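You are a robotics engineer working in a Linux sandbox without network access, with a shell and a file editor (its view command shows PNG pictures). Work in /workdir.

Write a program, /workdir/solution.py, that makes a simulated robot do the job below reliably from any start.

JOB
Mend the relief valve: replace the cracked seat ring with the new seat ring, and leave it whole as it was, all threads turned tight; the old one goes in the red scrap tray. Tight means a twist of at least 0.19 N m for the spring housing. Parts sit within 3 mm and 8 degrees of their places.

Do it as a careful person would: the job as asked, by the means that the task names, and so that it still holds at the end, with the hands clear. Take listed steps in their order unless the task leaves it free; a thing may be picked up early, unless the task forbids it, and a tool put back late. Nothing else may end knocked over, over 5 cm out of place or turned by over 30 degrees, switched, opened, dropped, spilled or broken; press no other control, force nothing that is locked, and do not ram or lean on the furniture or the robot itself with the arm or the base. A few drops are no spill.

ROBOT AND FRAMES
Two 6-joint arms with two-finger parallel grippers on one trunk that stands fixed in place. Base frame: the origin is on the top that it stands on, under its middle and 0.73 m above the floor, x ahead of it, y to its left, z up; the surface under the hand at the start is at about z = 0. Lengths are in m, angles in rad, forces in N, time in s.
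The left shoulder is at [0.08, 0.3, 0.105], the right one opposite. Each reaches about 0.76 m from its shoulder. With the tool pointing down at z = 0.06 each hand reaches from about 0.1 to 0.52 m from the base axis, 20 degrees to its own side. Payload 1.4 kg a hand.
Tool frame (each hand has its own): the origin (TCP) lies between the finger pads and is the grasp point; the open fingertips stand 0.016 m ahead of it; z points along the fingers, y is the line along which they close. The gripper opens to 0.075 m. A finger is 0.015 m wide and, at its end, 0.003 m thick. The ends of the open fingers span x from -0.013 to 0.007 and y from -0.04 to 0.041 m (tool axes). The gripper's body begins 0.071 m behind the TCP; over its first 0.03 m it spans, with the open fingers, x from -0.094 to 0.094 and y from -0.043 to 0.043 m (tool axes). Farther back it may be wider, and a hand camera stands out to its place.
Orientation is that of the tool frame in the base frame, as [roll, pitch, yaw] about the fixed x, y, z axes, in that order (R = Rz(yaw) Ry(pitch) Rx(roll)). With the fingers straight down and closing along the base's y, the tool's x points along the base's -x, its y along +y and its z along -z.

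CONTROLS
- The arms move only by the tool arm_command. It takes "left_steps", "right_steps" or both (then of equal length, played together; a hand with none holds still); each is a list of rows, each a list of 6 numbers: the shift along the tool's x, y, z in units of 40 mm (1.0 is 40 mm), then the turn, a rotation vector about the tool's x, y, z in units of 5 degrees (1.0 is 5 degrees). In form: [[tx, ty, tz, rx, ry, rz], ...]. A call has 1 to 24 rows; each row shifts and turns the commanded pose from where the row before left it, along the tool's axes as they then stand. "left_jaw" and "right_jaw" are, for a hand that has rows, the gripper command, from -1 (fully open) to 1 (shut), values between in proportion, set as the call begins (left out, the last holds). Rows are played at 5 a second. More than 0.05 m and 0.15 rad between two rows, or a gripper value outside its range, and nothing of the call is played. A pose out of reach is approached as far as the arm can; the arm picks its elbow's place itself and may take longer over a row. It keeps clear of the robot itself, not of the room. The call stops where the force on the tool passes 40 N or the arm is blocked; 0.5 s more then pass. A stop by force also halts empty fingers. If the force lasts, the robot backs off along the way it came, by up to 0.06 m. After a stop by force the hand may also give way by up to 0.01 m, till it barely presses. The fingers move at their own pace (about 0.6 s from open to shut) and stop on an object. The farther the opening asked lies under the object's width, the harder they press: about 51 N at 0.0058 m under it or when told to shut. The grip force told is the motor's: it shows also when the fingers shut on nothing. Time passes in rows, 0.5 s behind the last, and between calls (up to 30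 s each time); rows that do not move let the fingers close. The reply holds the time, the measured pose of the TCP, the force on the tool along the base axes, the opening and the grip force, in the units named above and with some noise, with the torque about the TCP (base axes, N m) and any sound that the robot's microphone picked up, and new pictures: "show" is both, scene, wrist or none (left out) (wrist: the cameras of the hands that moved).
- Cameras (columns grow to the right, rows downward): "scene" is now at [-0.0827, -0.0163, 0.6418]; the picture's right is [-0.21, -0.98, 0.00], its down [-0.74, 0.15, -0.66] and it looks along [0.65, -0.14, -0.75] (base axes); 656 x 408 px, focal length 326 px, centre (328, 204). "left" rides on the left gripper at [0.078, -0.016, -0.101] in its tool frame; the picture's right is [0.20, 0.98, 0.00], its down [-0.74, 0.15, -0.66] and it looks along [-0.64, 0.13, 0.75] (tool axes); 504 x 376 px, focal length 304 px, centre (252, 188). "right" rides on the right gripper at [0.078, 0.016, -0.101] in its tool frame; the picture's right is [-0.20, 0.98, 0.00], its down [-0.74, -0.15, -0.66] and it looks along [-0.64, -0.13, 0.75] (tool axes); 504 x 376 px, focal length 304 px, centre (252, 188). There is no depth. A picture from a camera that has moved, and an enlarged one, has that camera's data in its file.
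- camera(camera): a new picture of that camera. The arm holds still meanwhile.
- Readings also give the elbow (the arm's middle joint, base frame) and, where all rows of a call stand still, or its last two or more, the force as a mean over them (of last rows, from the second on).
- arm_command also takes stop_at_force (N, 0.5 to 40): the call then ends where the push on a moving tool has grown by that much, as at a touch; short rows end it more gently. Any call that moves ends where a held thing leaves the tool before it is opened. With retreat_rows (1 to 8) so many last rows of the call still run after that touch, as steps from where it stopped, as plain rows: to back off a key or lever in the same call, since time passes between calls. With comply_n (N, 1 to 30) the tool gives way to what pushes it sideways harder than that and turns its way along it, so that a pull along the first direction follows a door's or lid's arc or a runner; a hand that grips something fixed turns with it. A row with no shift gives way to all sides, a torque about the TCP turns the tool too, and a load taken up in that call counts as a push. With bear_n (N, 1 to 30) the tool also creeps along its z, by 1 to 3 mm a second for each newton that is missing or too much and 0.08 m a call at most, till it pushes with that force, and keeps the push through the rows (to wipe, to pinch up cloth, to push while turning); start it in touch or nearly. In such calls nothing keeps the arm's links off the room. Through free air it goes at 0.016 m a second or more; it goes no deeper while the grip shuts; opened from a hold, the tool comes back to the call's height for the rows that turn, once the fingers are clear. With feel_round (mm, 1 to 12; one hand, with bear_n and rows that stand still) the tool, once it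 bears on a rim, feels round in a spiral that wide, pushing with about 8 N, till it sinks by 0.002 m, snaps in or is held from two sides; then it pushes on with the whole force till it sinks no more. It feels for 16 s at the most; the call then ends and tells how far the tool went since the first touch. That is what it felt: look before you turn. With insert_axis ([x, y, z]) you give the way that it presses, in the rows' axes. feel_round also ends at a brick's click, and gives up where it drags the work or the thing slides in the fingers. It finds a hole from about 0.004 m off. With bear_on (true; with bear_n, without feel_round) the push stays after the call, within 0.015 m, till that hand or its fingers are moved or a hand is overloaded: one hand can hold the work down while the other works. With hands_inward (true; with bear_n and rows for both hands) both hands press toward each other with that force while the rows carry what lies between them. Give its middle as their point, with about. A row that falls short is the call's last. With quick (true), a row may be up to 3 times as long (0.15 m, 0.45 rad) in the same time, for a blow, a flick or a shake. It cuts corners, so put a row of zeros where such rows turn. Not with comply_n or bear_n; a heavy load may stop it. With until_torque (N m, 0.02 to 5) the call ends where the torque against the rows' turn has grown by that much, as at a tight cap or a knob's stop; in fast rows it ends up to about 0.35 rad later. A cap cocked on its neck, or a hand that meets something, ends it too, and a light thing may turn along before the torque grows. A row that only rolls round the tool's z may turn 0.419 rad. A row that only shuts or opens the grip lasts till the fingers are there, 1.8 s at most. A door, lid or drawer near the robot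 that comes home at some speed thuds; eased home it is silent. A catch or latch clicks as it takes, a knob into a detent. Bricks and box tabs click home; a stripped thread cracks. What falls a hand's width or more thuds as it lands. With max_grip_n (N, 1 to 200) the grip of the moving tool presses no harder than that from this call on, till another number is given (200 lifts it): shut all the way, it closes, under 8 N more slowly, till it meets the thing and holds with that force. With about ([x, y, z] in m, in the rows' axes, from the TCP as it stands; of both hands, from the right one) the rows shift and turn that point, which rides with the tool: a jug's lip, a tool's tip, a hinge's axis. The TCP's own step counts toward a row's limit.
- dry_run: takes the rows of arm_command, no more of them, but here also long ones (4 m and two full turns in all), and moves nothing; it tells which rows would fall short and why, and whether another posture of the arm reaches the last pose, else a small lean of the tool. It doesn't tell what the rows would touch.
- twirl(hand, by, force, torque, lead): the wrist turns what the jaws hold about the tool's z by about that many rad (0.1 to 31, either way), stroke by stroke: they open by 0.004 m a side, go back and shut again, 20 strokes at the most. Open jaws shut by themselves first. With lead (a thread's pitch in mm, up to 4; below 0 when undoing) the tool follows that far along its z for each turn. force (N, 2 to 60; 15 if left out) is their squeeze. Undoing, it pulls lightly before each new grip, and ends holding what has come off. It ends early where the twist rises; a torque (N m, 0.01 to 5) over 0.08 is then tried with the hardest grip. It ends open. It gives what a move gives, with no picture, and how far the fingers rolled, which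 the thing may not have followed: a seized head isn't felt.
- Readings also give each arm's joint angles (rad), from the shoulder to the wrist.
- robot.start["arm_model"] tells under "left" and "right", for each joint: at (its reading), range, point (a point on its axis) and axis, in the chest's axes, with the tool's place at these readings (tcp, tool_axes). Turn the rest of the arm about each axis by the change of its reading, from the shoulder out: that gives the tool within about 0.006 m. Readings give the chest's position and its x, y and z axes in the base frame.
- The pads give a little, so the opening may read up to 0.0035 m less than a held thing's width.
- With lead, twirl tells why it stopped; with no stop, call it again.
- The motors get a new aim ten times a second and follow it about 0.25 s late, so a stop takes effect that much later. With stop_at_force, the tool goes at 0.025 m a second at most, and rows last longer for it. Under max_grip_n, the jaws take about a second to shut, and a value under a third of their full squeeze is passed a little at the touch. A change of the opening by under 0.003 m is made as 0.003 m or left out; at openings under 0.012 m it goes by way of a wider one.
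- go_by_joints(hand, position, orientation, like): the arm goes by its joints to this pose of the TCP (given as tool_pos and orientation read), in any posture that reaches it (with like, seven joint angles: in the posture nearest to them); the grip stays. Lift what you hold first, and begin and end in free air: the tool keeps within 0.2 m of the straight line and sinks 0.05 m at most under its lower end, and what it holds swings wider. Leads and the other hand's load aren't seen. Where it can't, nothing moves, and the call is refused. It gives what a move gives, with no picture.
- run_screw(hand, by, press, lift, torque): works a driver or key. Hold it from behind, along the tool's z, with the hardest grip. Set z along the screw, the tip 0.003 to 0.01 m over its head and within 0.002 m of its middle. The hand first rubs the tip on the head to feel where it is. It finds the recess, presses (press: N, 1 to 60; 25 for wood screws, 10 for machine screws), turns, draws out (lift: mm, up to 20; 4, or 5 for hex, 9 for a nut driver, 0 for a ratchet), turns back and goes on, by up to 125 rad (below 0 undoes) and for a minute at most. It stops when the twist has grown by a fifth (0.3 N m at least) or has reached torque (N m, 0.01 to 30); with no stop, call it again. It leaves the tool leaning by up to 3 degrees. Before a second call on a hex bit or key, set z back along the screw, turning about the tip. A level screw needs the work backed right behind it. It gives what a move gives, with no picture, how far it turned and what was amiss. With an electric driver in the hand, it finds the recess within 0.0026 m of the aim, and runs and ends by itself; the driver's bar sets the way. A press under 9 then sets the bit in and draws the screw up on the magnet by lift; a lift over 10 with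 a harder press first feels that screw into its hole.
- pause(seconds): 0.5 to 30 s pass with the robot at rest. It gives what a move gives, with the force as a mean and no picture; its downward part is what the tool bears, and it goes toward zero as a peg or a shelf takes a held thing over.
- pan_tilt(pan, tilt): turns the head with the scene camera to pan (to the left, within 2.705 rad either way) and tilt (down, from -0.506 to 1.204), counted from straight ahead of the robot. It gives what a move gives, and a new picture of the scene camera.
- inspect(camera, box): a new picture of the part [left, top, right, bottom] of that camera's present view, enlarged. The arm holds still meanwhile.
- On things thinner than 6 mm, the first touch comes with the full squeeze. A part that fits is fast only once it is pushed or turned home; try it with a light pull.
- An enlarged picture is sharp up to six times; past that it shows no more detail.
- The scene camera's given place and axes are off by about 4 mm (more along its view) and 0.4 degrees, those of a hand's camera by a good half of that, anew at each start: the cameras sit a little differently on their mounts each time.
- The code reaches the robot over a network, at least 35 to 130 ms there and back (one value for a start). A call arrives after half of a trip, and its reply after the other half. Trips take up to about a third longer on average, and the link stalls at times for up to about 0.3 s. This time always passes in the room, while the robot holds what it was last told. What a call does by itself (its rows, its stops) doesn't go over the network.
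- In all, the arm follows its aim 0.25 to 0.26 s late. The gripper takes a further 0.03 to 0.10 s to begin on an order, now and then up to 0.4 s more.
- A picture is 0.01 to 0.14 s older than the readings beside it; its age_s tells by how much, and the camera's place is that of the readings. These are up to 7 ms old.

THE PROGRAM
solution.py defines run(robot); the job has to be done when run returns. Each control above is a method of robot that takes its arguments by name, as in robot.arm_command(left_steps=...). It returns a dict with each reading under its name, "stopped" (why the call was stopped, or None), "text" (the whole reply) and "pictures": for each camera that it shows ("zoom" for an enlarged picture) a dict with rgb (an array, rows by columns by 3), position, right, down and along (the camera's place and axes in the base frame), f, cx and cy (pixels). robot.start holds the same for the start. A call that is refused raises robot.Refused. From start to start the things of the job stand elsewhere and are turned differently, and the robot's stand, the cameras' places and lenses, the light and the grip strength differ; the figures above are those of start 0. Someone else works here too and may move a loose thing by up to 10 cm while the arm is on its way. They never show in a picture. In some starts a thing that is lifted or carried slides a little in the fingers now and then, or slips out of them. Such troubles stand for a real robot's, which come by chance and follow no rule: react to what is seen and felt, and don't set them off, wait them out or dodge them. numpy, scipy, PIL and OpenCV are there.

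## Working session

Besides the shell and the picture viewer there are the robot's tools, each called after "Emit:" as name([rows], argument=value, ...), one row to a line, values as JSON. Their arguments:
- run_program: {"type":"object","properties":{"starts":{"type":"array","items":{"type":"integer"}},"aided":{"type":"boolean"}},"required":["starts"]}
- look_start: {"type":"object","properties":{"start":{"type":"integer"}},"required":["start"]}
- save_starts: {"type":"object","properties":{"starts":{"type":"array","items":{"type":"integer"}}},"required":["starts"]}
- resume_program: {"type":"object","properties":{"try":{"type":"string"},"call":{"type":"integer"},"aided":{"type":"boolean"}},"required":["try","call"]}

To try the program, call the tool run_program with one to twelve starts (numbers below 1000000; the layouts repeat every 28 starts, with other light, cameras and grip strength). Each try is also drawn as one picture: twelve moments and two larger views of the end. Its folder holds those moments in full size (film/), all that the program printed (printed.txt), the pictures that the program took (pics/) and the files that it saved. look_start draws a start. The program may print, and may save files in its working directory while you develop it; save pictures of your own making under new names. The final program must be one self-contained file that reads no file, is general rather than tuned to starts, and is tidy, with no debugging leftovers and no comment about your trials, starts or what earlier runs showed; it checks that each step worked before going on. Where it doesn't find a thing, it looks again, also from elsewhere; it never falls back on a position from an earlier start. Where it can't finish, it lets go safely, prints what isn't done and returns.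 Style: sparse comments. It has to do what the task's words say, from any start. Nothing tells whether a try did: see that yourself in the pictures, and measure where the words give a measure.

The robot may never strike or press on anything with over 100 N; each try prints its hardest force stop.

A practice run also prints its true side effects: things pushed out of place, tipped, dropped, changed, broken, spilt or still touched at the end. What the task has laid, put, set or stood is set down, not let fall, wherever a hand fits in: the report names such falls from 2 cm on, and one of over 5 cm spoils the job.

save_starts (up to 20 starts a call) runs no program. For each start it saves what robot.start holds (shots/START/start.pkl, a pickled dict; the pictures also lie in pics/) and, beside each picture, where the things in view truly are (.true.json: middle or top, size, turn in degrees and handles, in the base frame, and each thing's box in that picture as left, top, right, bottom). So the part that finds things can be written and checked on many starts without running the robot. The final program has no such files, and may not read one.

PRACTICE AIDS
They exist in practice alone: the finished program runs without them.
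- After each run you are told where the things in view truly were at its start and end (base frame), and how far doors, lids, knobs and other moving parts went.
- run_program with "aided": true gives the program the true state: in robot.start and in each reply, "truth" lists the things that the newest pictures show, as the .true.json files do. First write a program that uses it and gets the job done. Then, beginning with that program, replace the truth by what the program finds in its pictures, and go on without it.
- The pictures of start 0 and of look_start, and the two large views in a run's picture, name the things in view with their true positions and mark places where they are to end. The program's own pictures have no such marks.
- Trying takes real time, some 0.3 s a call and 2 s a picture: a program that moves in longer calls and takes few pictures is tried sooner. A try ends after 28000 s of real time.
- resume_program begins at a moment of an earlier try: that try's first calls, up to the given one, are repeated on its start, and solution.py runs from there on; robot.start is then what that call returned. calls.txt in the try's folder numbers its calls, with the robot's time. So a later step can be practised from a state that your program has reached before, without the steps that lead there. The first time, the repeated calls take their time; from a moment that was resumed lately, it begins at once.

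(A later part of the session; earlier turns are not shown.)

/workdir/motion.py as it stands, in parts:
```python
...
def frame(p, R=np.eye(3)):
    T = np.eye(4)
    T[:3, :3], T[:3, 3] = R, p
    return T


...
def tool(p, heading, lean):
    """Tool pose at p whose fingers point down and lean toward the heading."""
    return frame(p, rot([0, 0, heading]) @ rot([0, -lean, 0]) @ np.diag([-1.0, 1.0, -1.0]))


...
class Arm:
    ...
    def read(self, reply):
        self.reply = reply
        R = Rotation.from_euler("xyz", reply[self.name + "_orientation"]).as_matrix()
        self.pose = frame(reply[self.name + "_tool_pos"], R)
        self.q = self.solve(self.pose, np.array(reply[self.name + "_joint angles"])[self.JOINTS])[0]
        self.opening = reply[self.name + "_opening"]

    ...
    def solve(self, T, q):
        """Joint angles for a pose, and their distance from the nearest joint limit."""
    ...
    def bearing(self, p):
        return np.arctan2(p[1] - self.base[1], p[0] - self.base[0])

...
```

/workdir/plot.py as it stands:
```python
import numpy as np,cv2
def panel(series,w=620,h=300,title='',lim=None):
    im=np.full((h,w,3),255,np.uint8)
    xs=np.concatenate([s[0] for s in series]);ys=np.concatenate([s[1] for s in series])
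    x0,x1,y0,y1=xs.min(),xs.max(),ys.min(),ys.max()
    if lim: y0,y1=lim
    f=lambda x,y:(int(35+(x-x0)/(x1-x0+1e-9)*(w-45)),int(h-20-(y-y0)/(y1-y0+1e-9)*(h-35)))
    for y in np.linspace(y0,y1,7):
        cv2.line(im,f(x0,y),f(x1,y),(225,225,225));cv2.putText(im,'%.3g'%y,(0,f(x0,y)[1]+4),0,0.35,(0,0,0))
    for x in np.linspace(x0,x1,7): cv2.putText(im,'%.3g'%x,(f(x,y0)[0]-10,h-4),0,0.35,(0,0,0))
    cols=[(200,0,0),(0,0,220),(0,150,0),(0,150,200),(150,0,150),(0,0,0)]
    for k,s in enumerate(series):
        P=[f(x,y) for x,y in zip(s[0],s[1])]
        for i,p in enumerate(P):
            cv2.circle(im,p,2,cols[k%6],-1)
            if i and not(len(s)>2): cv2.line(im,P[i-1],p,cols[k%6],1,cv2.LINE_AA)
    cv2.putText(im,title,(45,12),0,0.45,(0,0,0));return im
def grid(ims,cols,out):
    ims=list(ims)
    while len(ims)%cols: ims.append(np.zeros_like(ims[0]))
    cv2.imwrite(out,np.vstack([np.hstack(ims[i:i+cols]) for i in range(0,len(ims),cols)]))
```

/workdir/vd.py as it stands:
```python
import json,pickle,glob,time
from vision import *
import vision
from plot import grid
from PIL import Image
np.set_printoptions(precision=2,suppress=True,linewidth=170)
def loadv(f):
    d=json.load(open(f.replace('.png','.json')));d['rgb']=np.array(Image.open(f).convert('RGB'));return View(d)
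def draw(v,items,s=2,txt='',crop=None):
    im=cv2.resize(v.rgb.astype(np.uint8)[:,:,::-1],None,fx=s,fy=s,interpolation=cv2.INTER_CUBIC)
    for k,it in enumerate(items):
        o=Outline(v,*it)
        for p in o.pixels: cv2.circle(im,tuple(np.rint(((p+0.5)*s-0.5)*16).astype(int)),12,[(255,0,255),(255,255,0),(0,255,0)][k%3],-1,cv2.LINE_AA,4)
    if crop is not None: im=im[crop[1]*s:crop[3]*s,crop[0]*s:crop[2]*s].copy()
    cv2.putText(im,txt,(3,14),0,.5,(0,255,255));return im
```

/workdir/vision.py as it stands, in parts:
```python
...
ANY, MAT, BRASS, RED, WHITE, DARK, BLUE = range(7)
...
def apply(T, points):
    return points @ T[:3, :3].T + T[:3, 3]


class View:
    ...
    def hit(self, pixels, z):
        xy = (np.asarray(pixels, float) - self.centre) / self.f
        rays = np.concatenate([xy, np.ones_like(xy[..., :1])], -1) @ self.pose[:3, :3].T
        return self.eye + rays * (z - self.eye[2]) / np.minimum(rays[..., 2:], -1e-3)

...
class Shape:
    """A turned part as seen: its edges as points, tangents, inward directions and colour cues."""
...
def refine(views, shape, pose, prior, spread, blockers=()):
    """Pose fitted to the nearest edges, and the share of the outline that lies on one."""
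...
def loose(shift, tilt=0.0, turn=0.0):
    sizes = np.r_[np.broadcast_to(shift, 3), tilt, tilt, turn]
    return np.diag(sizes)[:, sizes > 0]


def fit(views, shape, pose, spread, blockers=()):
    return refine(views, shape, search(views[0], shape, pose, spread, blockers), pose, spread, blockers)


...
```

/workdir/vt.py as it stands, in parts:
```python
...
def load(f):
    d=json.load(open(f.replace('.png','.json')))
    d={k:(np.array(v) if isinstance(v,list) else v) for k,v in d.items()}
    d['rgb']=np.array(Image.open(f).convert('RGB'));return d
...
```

View /workdir/tmp/m.png

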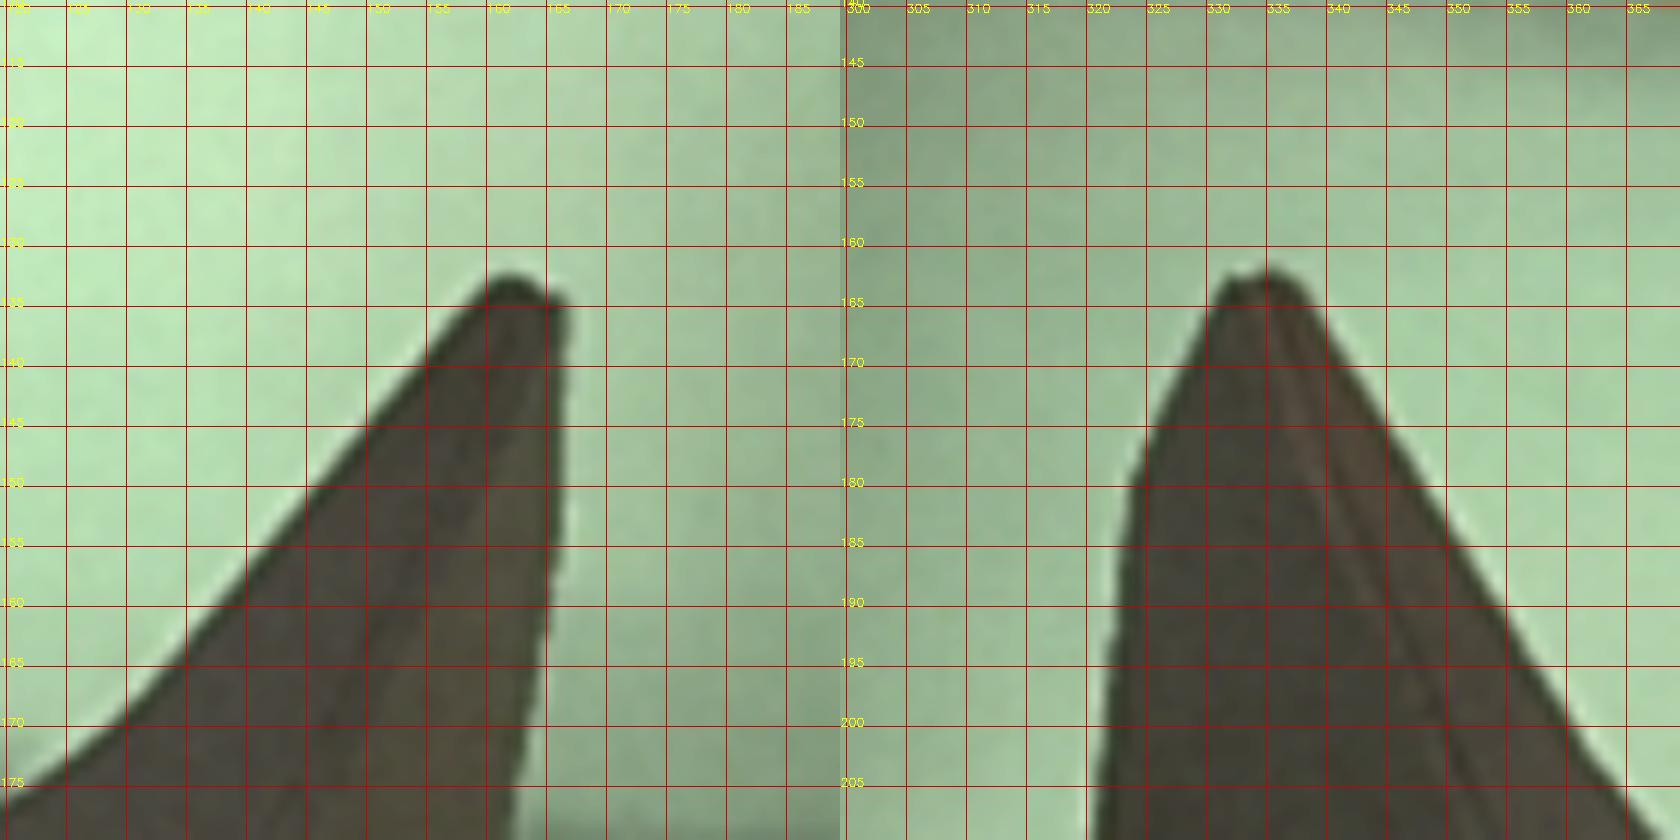

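```bash
cd /workdir && python - <<'E'
from vd import *
from scipy.optimize import least_squares
def get(s,h):
    st=pickle.load(open(f'shots/{s}/start.pkl','rb'))
    return View(st['pictures'][h]),frame(st[h+'_tool_pos'],Rotation.from_euler('xyz',st[h+'_orientation']).as_matrix()),st[h+'_opening']
# nominal mounts
for h in ('left','right'):
    Ms=[np.linalg.inv(get(s,h)[1])@get(s,h)[0].pose for s in range(14)]
    print(h,np.mean([M[:3,3] for M in Ms],0)*1e3,np.std([M[:3,3] for M in Ms],0)*1e3,Rotation.from_matrix([M[:3,:3] for M in Ms]).mean().as_matrix().round(4).tolist())
v,T,_=get(3,'left')
px={-1:dict(inner=[(167,135.5),(166.5,146),(166,156),(164.2,167),(162.5,177)],outer=[(160,133.5),(145,151),(131,167)]),
    1:dict(inner=[(331.3,163.5),(327.5,172),(324,180),(322.3,192),(320.8,207)],outer=[(338.5,164),(350,183.5),(361,202)])}
for side in (-1,1):
    for k,yy in (('inner',[.0375]*5),('outer',[.0405,.043,.046])):
        e=apply(np.linalg.inv(T),v.eye)
        for p,y in zip(px[side][k],yy):
            d=apply(np.linalg.inv(T),v.hit(p,0))-e;print(side,k,(e+d*(side*y-e[1])/d[1])*1e3)
E
```

```text
left [  78.11  -16.09 -100.61] [0.41 0.28 0.1 ] [[0.2025, -0.7387, -0.6429], [0.9793, 0.1527, 0.1329], [0.0, -0.6565, 0.7543]]
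right [  78.48   16.4  -100.26] [0.52 0.68 0.15] [[-0.2029, -0.7387, -0.6428], [0.9792, -0.1529, -0.1334], [0.0003, -0.6565, 0.7543]]
-1 inner [  3.59 -37.5   12.44]
-1 inner [ -1.56 -37.5   11.96]
-1 inner [ -6.63 -37.5   11.43]
-1 inner [-10.29 -37.5    7.99]
-1 inner [-13.48 -37.5    4.74]
-1 outer [  3.85 -40.5   12.66]
-1 outer [  4.26 -43.    -1.91]
-1 outer [  2.1  -46.   -10.21]
1 inner [ 3.35 37.5  13.09]
1 inner [-1.61 37.5  12.88]
1 inner [-6.41 37.5  12.6 ]
1 inner [-10.73  37.5    8.62]
1 inner [-15.53  37.5    3.08]
1 outer [ 4.27 40.5  12.31]
1 outer [ 3.86 43.   -0.54]
1 outer [  2.46  46.   -10.01]
```

```bash
cd /workdir && cat >> vision.py <<'E'

FINGER_EDGES = np.array([[[3.5, 0, 12.7], [-6.3, 0, 12.2]], [[-7, 0, 11.8], [-15, 0, 3.5]], [[3.9, 0.2, 12.9], [4.1, 2.6, 12.9]],
                         [[4.1, 3, 12.5], [4.05, 5.5, -1.2]], [[4.05, 5.5, -1.2], [2.3, 8.5, -10.1]]]) / 1000 + FINGER_SHIFT if 0 else None
E
python - <<'E'
s=open('/workdir/vision.py').read()
s=s[:s.index('\nFINGER_EDGES')]+'''
FINGER_EDGES = np.array([[[3.5, 0, 12.7], [-6.3, 0, 12.2]], [[-7, 0, 11.8], [-15, 0, 3.5]],
                         [[4.1, 3, 12.5], [4.05, 5.5, -1.2]], [[4.05, 5.5, -1.2], [2.3, 8.5, -10.1]]]) / 1000


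def finger_shape(opening):
    def lines(eye):
        for side in (-1, 1):
            for k, (a, b) in enumerate((FINGER_EDGES + [0, opening / 2, 0]) * [1, side, 1]):
                yield np.linspace(a, b, 14)[1:-1], b - a, np.array([0, side if k < 2 else -side, 0]), DARK
    return Shape(lines=lines)
'''
open('/workdir/vision.py','w').write(s)
E
cd /workdir && python - <<'E'
from vd import *
def get(s,h):
    st=pickle.load(open(f'shots/{s}/start.pkl','rb'))
    return View(st['pictures'][h]),frame(st[h+'_tool_pos'],Rotation.from_euler('xyz',st[h+'_orientation']).as_matrix()),st[h+'_opening']
ims=[];D=[]
for s in range(14):
  for h in ('left','right'):
    v,T,o=get(s,h);sh=finger_shape(0.075)
    T2,sup=fit([v],sh,T,loose(0.004))
    d=(np.linalg.inv(T)@T2)[:3,3]*1e3;print(s,h,d,'%.2f'%sup,o, np.abs(refine.last[2][refine.last[3]>.2]).mean().round(2));D.append(d)
    if s<4: ims.append(draw(v,[(sh,T2)],3,'',(110,110,400,220)))
D=np.array(D);print(D[::2].mean(0),D[1::2].mean(0),D.mean(0),D.std(0))
grid(ims,2,'tmp/m.png')
E
```

```text
0 left [ 1.37 -1.79  4.07] 1.00 0.0751 0.16
0 right [-0.1  -1.93  5.56] 1.00 0.0751 0.43
1 left [ 3.52 -0.02  0.12] 1.00 0.075 0.22
1 right [ 2.19  0.25 -0.32] 0.89 0.075 0.23
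2 left [2.9  2.29 3.94] 1.00 0.0749 0.2
2 right [ 1.07 -2.05  2.25] 1.00 0.0749 0.14
3 left [ 0.03 -0.    0.37] 1.00 0.0751 0.29
3 right [ 4.18 -1.04  2.9 ] 0.82 0.0751 0.26
4 left [ 1.94 -0.06  1.54] 1.00 0.075 0.27
4 right [2.89 1.14 0.05] 1.00 0.075 0.31
5 left [ 4.04 -2.09 -0.26] 0.99 0.075 0.15
5 right [ 6.17 -4.08  1.37] 1.00 0.075 0.17
6 left [2.14 0.22 0.49] 1.00 0.0749 0.3
6 right [2.95 2.19 5.08] 0.80 0.0749 0.19
7 left [1.77 0.49 2.53] 1.00 0.0749 0.28
7 right [ 1.32 -1.24  3.28] 0.88 0.0749 0.46
8 left [2.81 0.02 2.37] 1.00 0.075 0.17
8 right [3.24 0.47 5.3 ] 1.00 0.075 0.24
9 left [ 3.21 -0.65 -0.29] 1.00 0.075 0.22
9 right [-0.06  0.29  3.51] 1.00 0.075 0.27
10 left [-0.45  0.43  6.68] 1.00 0.0749 0.21
10 right [-1.51 -1.27  0.03] 1.00 0.0749 0.12
11 left [ 2.06 -2.03  2.47] 1.00 0.0749 0.17
11 right [ 4.91 -0.2   2.21] 1.00 0.0749 0.28
12 left [-1.49  0.96  5.38] 1.00 0.075 0.27
12 right [-1.    1.08  3.43] 1.00 0.075 0.19
13 left [-0.62  0.79  4.38] 1.00 0.0749 0.18
13 right [-0.01  0.19  4.53] 1.00 0.0749 0.17
[ 1.66 -0.1   2.41] [ 1.88 -0.44  2.8 ] [ 1.77 -0.27  2.61] [1.95 1.39 2.04]
```

View /workdir/tmp/m.png

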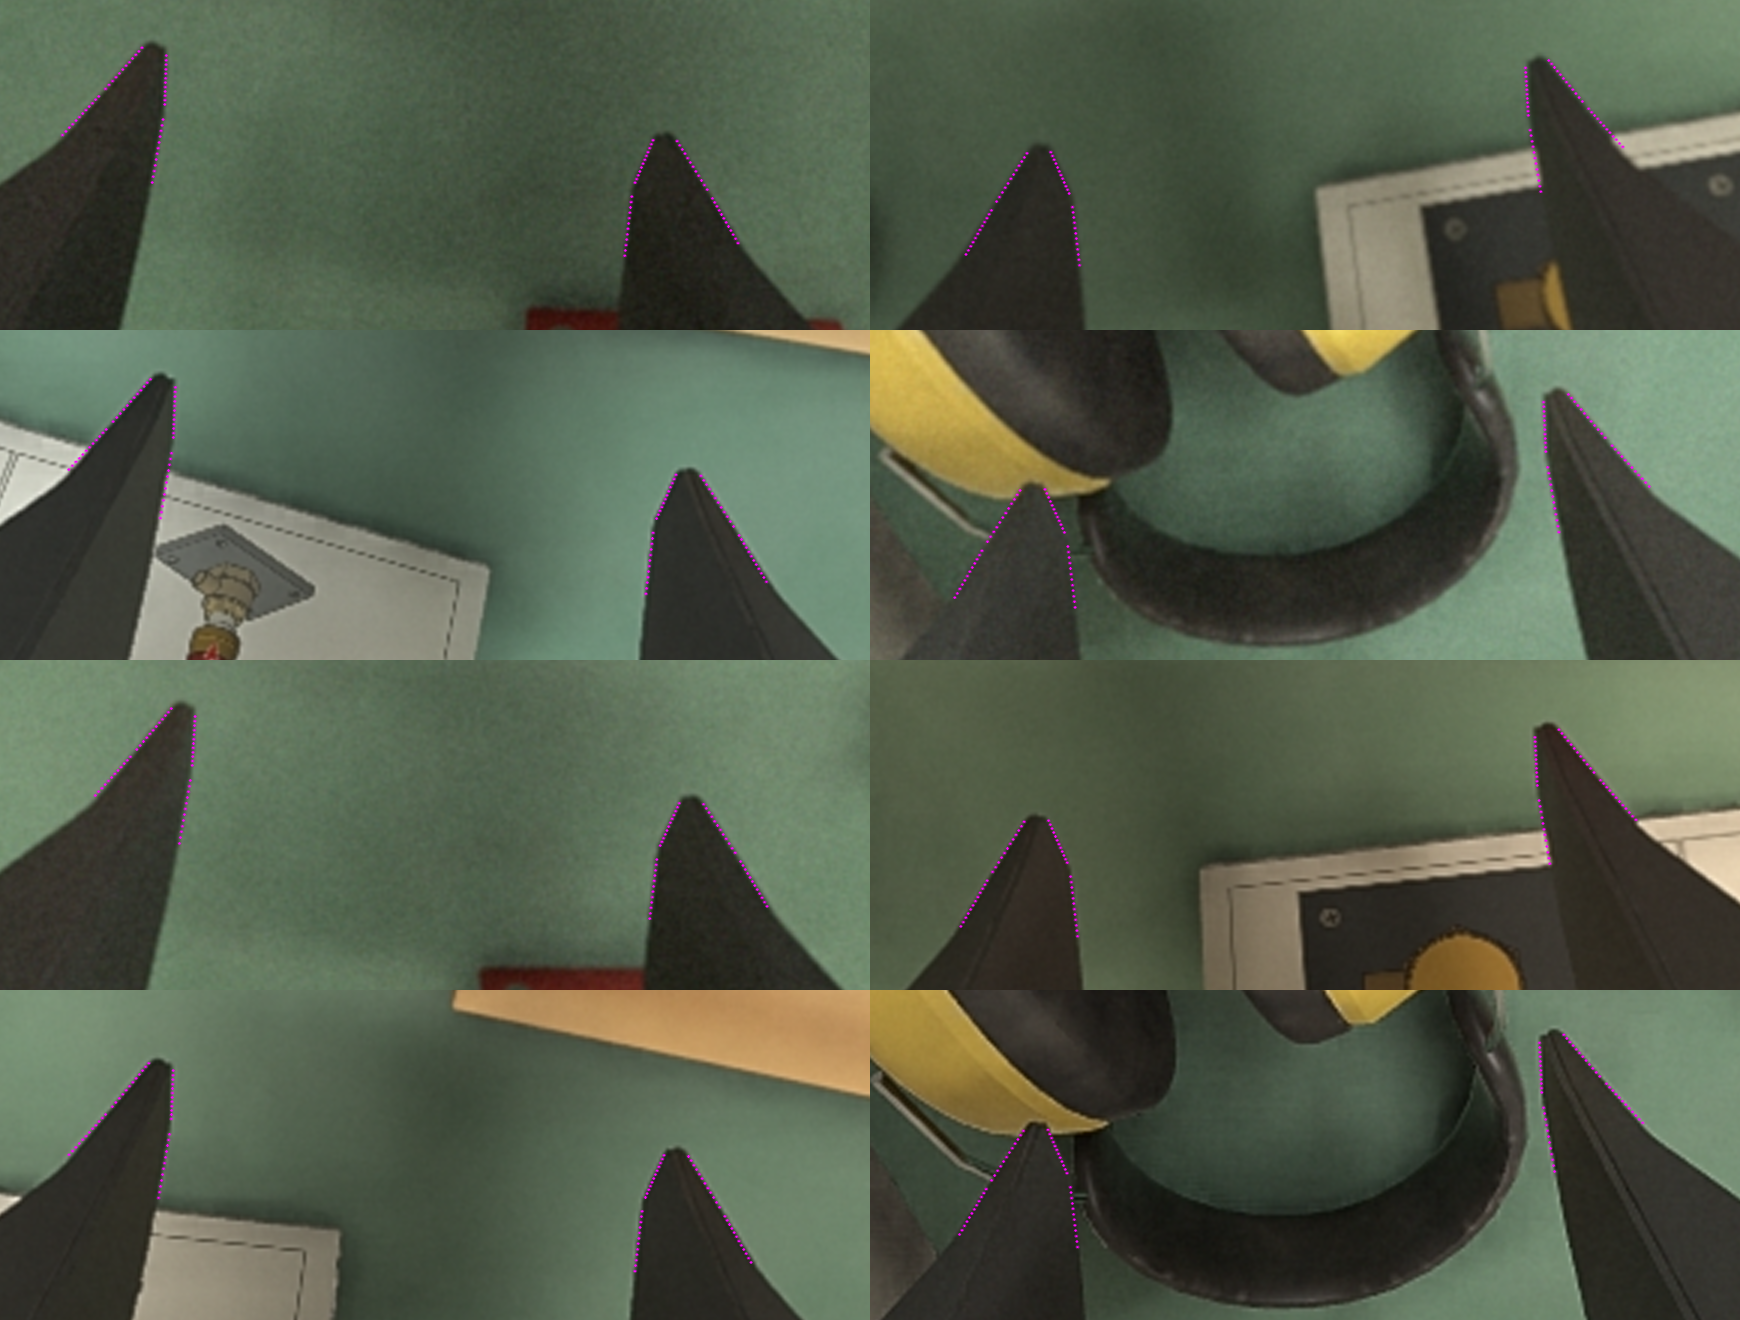

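```bash
cd /workdir && python - <<'E'
from vd import *
import types
st=pickle.load(open(f'shots/1/start.pkl','rb'))
for hand,V in (('right',(0.33,-0.02)),('left',(0.33,0.18)),('left',(0.33,-0.02))):
    a=Arm(types.SimpleNamespace(start=st),hand);az=a.bearing(V)
    for lean in (0.05,0.1,0.15,0.2,0.25,0.3,0.35,0.45,0.55):
        out=[]
        for z in (0.135,0.24):
          q0,m0=a.solve(tool([*V,z],az,lean),a.q);rr=[]
          for sgn in (-1,1):
            q=q0;d=0
            while d<3:
                q2,m=a.solve(tool([*V,z],az+sgn*(d+.05),lean),q)
                if m<0.06: break
                q=q2;d+=.05
            rr.append(sgn*d)
          out.append((round(m0,2),np.round(rr,2),q.round(2)))
        print(hand,V,lean,*out[0],'|',*out[1][:2])
E
```

```text
right (0.33, -0.02) 0.05 0.02 [0 0] [0.8  0.63 0.95 1.52 1.57 0.  ] | -1.0 [0 0]
right (0.33, -0.02) 0.1 0.1 [-1.5   1.55] [ 0.87  0.47  1.18  1.48  1.47 -1.48] | -1.0 [0 0]
right (0.33, -0.02) 0.15 0.18 [-1.5  1.5] [ 0.85  0.47  1.18  1.47  1.42 -1.45] | -1.0 [0 0]
right (0.33, -0.02) 0.2 0.26 [-1.5  1.5] [ 0.83  0.47  1.18  1.47  1.37 -1.47] | -1.0 [0 0]
right (0.33, -0.02) 0.25 0.34 [-1.5  1.5] [ 0.81  0.46  1.19  1.47  1.32 -1.49] | -1.0 [0 0]
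right (0.33, -0.02) 0.3 0.41 [-1.5  1.5] [ 0.79  0.46  1.19  1.47  1.27 -1.52] | -0.15 [0 0]
right (0.33, -0.02) 0.35 0.48 [-1.5  1.5] [ 0.76  0.46  1.19  1.47  1.22 -1.54] | -0.03 [0 0]
right (0.33, -0.02) 0.45 0.63 [-1.45  1.45] [ 0.72  0.45  1.22  1.45  1.12 -1.53] | 0.16 [-0.55  0.55]
right (0.33, -0.02) 0.55 0.77 [-1.45  1.45] [ 0.68  0.45  1.23  1.46  1.02 -1.58] | 0.33 [-0.8  0.8]
left (0.33, 0.18) 0.05 0.2 [-2.1  2.1] [0.31 0.03 1.75 1.38 1.62 1.99] | -0.28 [0 0]
left (0.33, 0.18) 0.1 0.25 [-2.05  2.05] [0.33 0.06 1.71 1.41 1.66 1.97] | -0.22 [0 0]
left (0.33, 0.18) 0.15 0.31 [-2.05  2.05] [0.36 0.08 1.69 1.44 1.71 2.  ] | -0.15 [0 0]
left (0.33, 0.18) 0.2 0.36 [-2.  2.] [0.39 0.1  1.67 1.46 1.75 1.98] | -0.09 [0 0]
left (0.33, 0.18) 0.25 0.42 [-1.9  1.9] [0.41 0.11 1.65 1.46 1.81 1.91] | -0.03 [0 0]
left (0.33, 0.18) 0.3 0.47 [-1.8  1.8] [0.44 0.12 1.64 1.46 1.86 1.83] | 0.03 [0 0]
left (0.33, 0.18) 0.35 0.53 [-1.75  1.75] [0.47 0.12 1.63 1.47 1.91 1.82] | 0.1 [-0.4  0.4]
left (0.33, 0.18) 0.45 0.64 [-1.65  1.65] [0.53 0.13 1.64 1.46 2.01 1.78] | 0.22 [-0.75  0.75]
left (0.33, 0.18) 0.55 0.75 [-1.6  1.6] [0.58 0.14 1.64 1.48 2.11 1.8 ] | 0.34 [-0.9  0.9]
left (0.33, -0.02) 0.05 -0.14 [0 0] [0.87 0.85 0.57 1.68 1.57 0.  ] | -1.0 [0 0]
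left (0.33, -0.02) 0.1 -0.01 [0 0] [0.87 0.74 0.75 1.55 1.57 0.  ] | -1.0 [0 0]
left (0.33, -0.02) 0.15 0.09 [-0.7  0.7] [0.84 0.65 0.9  1.47 1.66 0.67] | -1.0 [0 0]
left (0.33, -0.02) 0.2 0.18 [-1.1  1.1] [0.85 0.61 0.97 1.47 1.75 1.07] | -1.0 [0 0]
left (0.33, -0.02) 0.25 0.27 [-1.2  1.2] [0.87 0.59 1.   1.46 1.8  1.19] | -1.0 [0 0]
left (0.33, -0.02) 0.3 0.36 [-1.3  1.3] [0.89 0.58 1.01 1.47 1.86 1.31] | -1.0 [0 0]
left (0.33, -0.02) 0.35 0.44 [-1.3  1.3] [0.91 0.57 1.04 1.45 1.91 1.32] | -1.0 [0 0]
left (0.33, -0.02) 0.45 0.6 [-1.35  1.35] [0.95 0.56 1.06 1.46 2.02 1.41] | 0.09 [-0.25  0.25]
left (0.33, -0.02) 0.55 0.75 [-1.35  1.35] [0.99 0.55 1.09 1.44 2.12 1.45] | 0.29 [-0.7  0.7]
```

```bash
cd /workdir; ls; cat motion.py
```

```text
__pycache__
ba.py
dev.py
kin.py
mont.py
motion.py
pics
plot.py
runs
rz.py
shots
solution.py
start0
tmp
vd.py
vision.py
vt.py
import numpy as np
import cv2
from scipy.spatial.transform import Rotation

UP = np.array([0.0, 0.0, 1.0])


def rot(v):
    return cv2.Rodrigues(np.asarray(v, float))[0]


def frame(p, R=np.eye(3)):
    T = np.eye(4)
    T[:3, :3], T[:3, 3] = R, p
    return T


def twist(A, B):
    return np.r_[B[:3, 3] - A[:3, 3], Rotation.from_matrix(B[:3, :3] @ A[:3, :3].T).as_rotvec()]


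def nudged(T, step):
    step = np.r_[step, np.zeros(6 - len(step))]
    return frame(T[:3, 3] + step[:3], rot(step[3:]) @ T[:3, :3])


def tool(p, heading, lean):
    """Tool pose at p whose fingers point down and lean toward the heading."""
    return frame(p, rot([0, 0, heading]) @ rot([0, -lean, 0]) @ np.diag([-1.0, 1.0, -1.0]))


def backed(T, by):
    return nudged(T, -by * T[:3, 2])


class Arm:
    JOINTS = [0, 1, 3, 4, 5, 6]

    def __init__(self, robot, name):
        self.robot, self.name = robot, name
        model, chest = robot.start["arm_model"][name], np.array(robot.start["chest position"])
        self.zero, self.limits, self.points, self.axes = (
            np.array(model[k])[self.JOINTS] for k in ("at", "range", "point", "axis"))
        self.points = self.points + chest
        self.axes /= np.linalg.norm(self.axes, axis=1)[:, None]
        self.home = frame(model["tcp"] + chest, Rotation.from_matrix(np.transpose(model["tool_axes"])).as_matrix())
        self.base = self.points[0, :2]
        self.q = self.zero.copy()
        self.read(robot.start)
        self.aim = self.pose
        self.aim_q = self.q.copy()
        self.sag = np.zeros(6)
        self.drag = np.array([4.5, 7.5, 8.5, 10.0, 8.0, 7.0]) * 1e-3
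        self.doubt = np.tile(np.diag([0.01, 0.002]) ** 2, (6, 1, 1))

    def read(self, reply):
        self.reply = reply
        R = Rotation.from_euler("xyz", reply[self.name + "_orientation"]).as_matrix()
        self.pose = frame(reply[self.name + "_tool_pos"], R)
        self.q = self.solve(self.pose, np.array(reply[self.name + "_joint angles"])[self.JOINTS])[0]
        self.opening = reply[self.name + "_opening"]

    def forward(self, q):
        R, t, axes, points = np.eye(3), np.zeros(3), [], []
        for axis, point, angle in zip(self.axes, self.points, q - self.zero):
            axes.append(R @ axis)
            points.append(R @ point + t)
            R = R @ rot(axis * angle)
            t = points[-1] - R @ point
        T = frame(t, R) @ self.home
        return T, np.vstack([np.cross(axes, T[:3, 3] - points).T, np.transpose(axes)])

    def solve(self, T, q):
        """Joint angles for a pose, and their distance from the nearest joint limit."""
        for _ in range(25):
            now, J = self.forward(q)
            miss = twist(now, T)
            if np.abs(miss).max() < 1e-5:
                return q, min((q - self.limits[:, 0]).min(), (self.limits[:, 1] - q).min())
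            step = np.linalg.solve(J.T @ J + 1e-6 * np.eye(6), J.T @ miss)
            q = q + step * min(1.0, 0.5 / np.abs(step).max())
        return q, -1.0

    def bearing(self, p):
        return np.arctan2(p[1] - self.base[1], p[0] - self.base[0])

    def send(self, aims, jaw=None, **options):
        for first in range(0, len(aims), 24):
            rows = []
            for aim in aims[first:first + 24]:
                step, R = twist(self.aim, aim), self.aim[:3, :3]
                rows.append(np.r_[R.T @ step[:3] / 0.04, np.degrees(R.T @ step[3:]) / 5].tolist())
                self.aim = aim
            if jaw is not None:
                options[self.name + "_jaw"] = jaw
            self.read(self.robot.arm_command(**{self.name + "_steps": rows}, **options))
            if self.reply["stopped"]:
                self.aim, self.aim_q = self.pose, self.q.copy()
                return False
        return True

    def follow(self, path, free=True, **options):
        """Runs through joint postures, aiming past each by the joints' sag and friction."""
        q, way, aims = self.q, np.zeros(6), []
        lead = self.aim_q - self.q
        for posture in path:
            moving = np.abs(posture - q) > 4e-4
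            way = np.where(moving, np.sign(posture - q), way)
            lead = np.where(moving, self.sag + self.drag * way, lead)
            q = np.where(moving, posture, q)
            aims.append(self.forward(q + lead)[0])
        before, self.aim_q = self.q, q + lead
        done = self.send(aims, **options)
        if done and free:
            self.learn(before, way, path)
        return done

    def learn(self, before, way, path):
        lead = self.aim_q - self.q
        self.doubt[:, 0, 0] += (0.02 * np.abs(self.q - before).max()) ** 2 + 3e-4 ** 2
        self.doubt[:, 1, 1] += (0.004 * np.abs(self.q - before).max()) ** 2 + 1e-4 ** 2
        for j in np.flatnonzero(way):
            h = np.array([1.0, way[j]])
            miss = lead[j] - self.sag[j] - way[j] * self.drag[j]
            gain = self.doubt[j] @ h / (h @ self.doubt[j] @ h + 7e-4 ** 2)
            self.sag[j] += gain[0] * miss
            self.drag[j] += gain[1] * miss
            self.doubt[j] -= np.outer(gain, h @ self.doubt[j])

    def line(self, T, step=0.015, turn=0.08, **options):
        way = twist(self.pose, T)
        n = int(np.ceil(max(np.linalg.norm(way[:3]) / step, np.linalg.norm(way[3:]) / turn, 1)))
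        path = [self.q]
        for i in range(1, n + 1):
            path.append(self.solve(nudged(self.pose, way * i / n), path[-1])[0])
        return self.follow(path[1:], **options)

    def swing(self, T, step=0.025, turn=0.1, **options):
        goal = self.solve(T, self.q)[0]
        ahead = [self.forward(self.q + (goal - self.q) * s)[0] for s in np.linspace(0, 1, 9)]
        ways = np.array([twist(a, b) for a, b in zip(ahead, ahead[1:])]) * 8
        n = int(np.ceil(max(np.linalg.norm(ways[:, :3], axis=1).max() / step,
                            np.linalg.norm(ways[:, 3:], axis=1).max() / turn, 1)))
        return self.follow([self.q + (goal - self.q) * i / n for i in range(1, n + 1)], **options)
```

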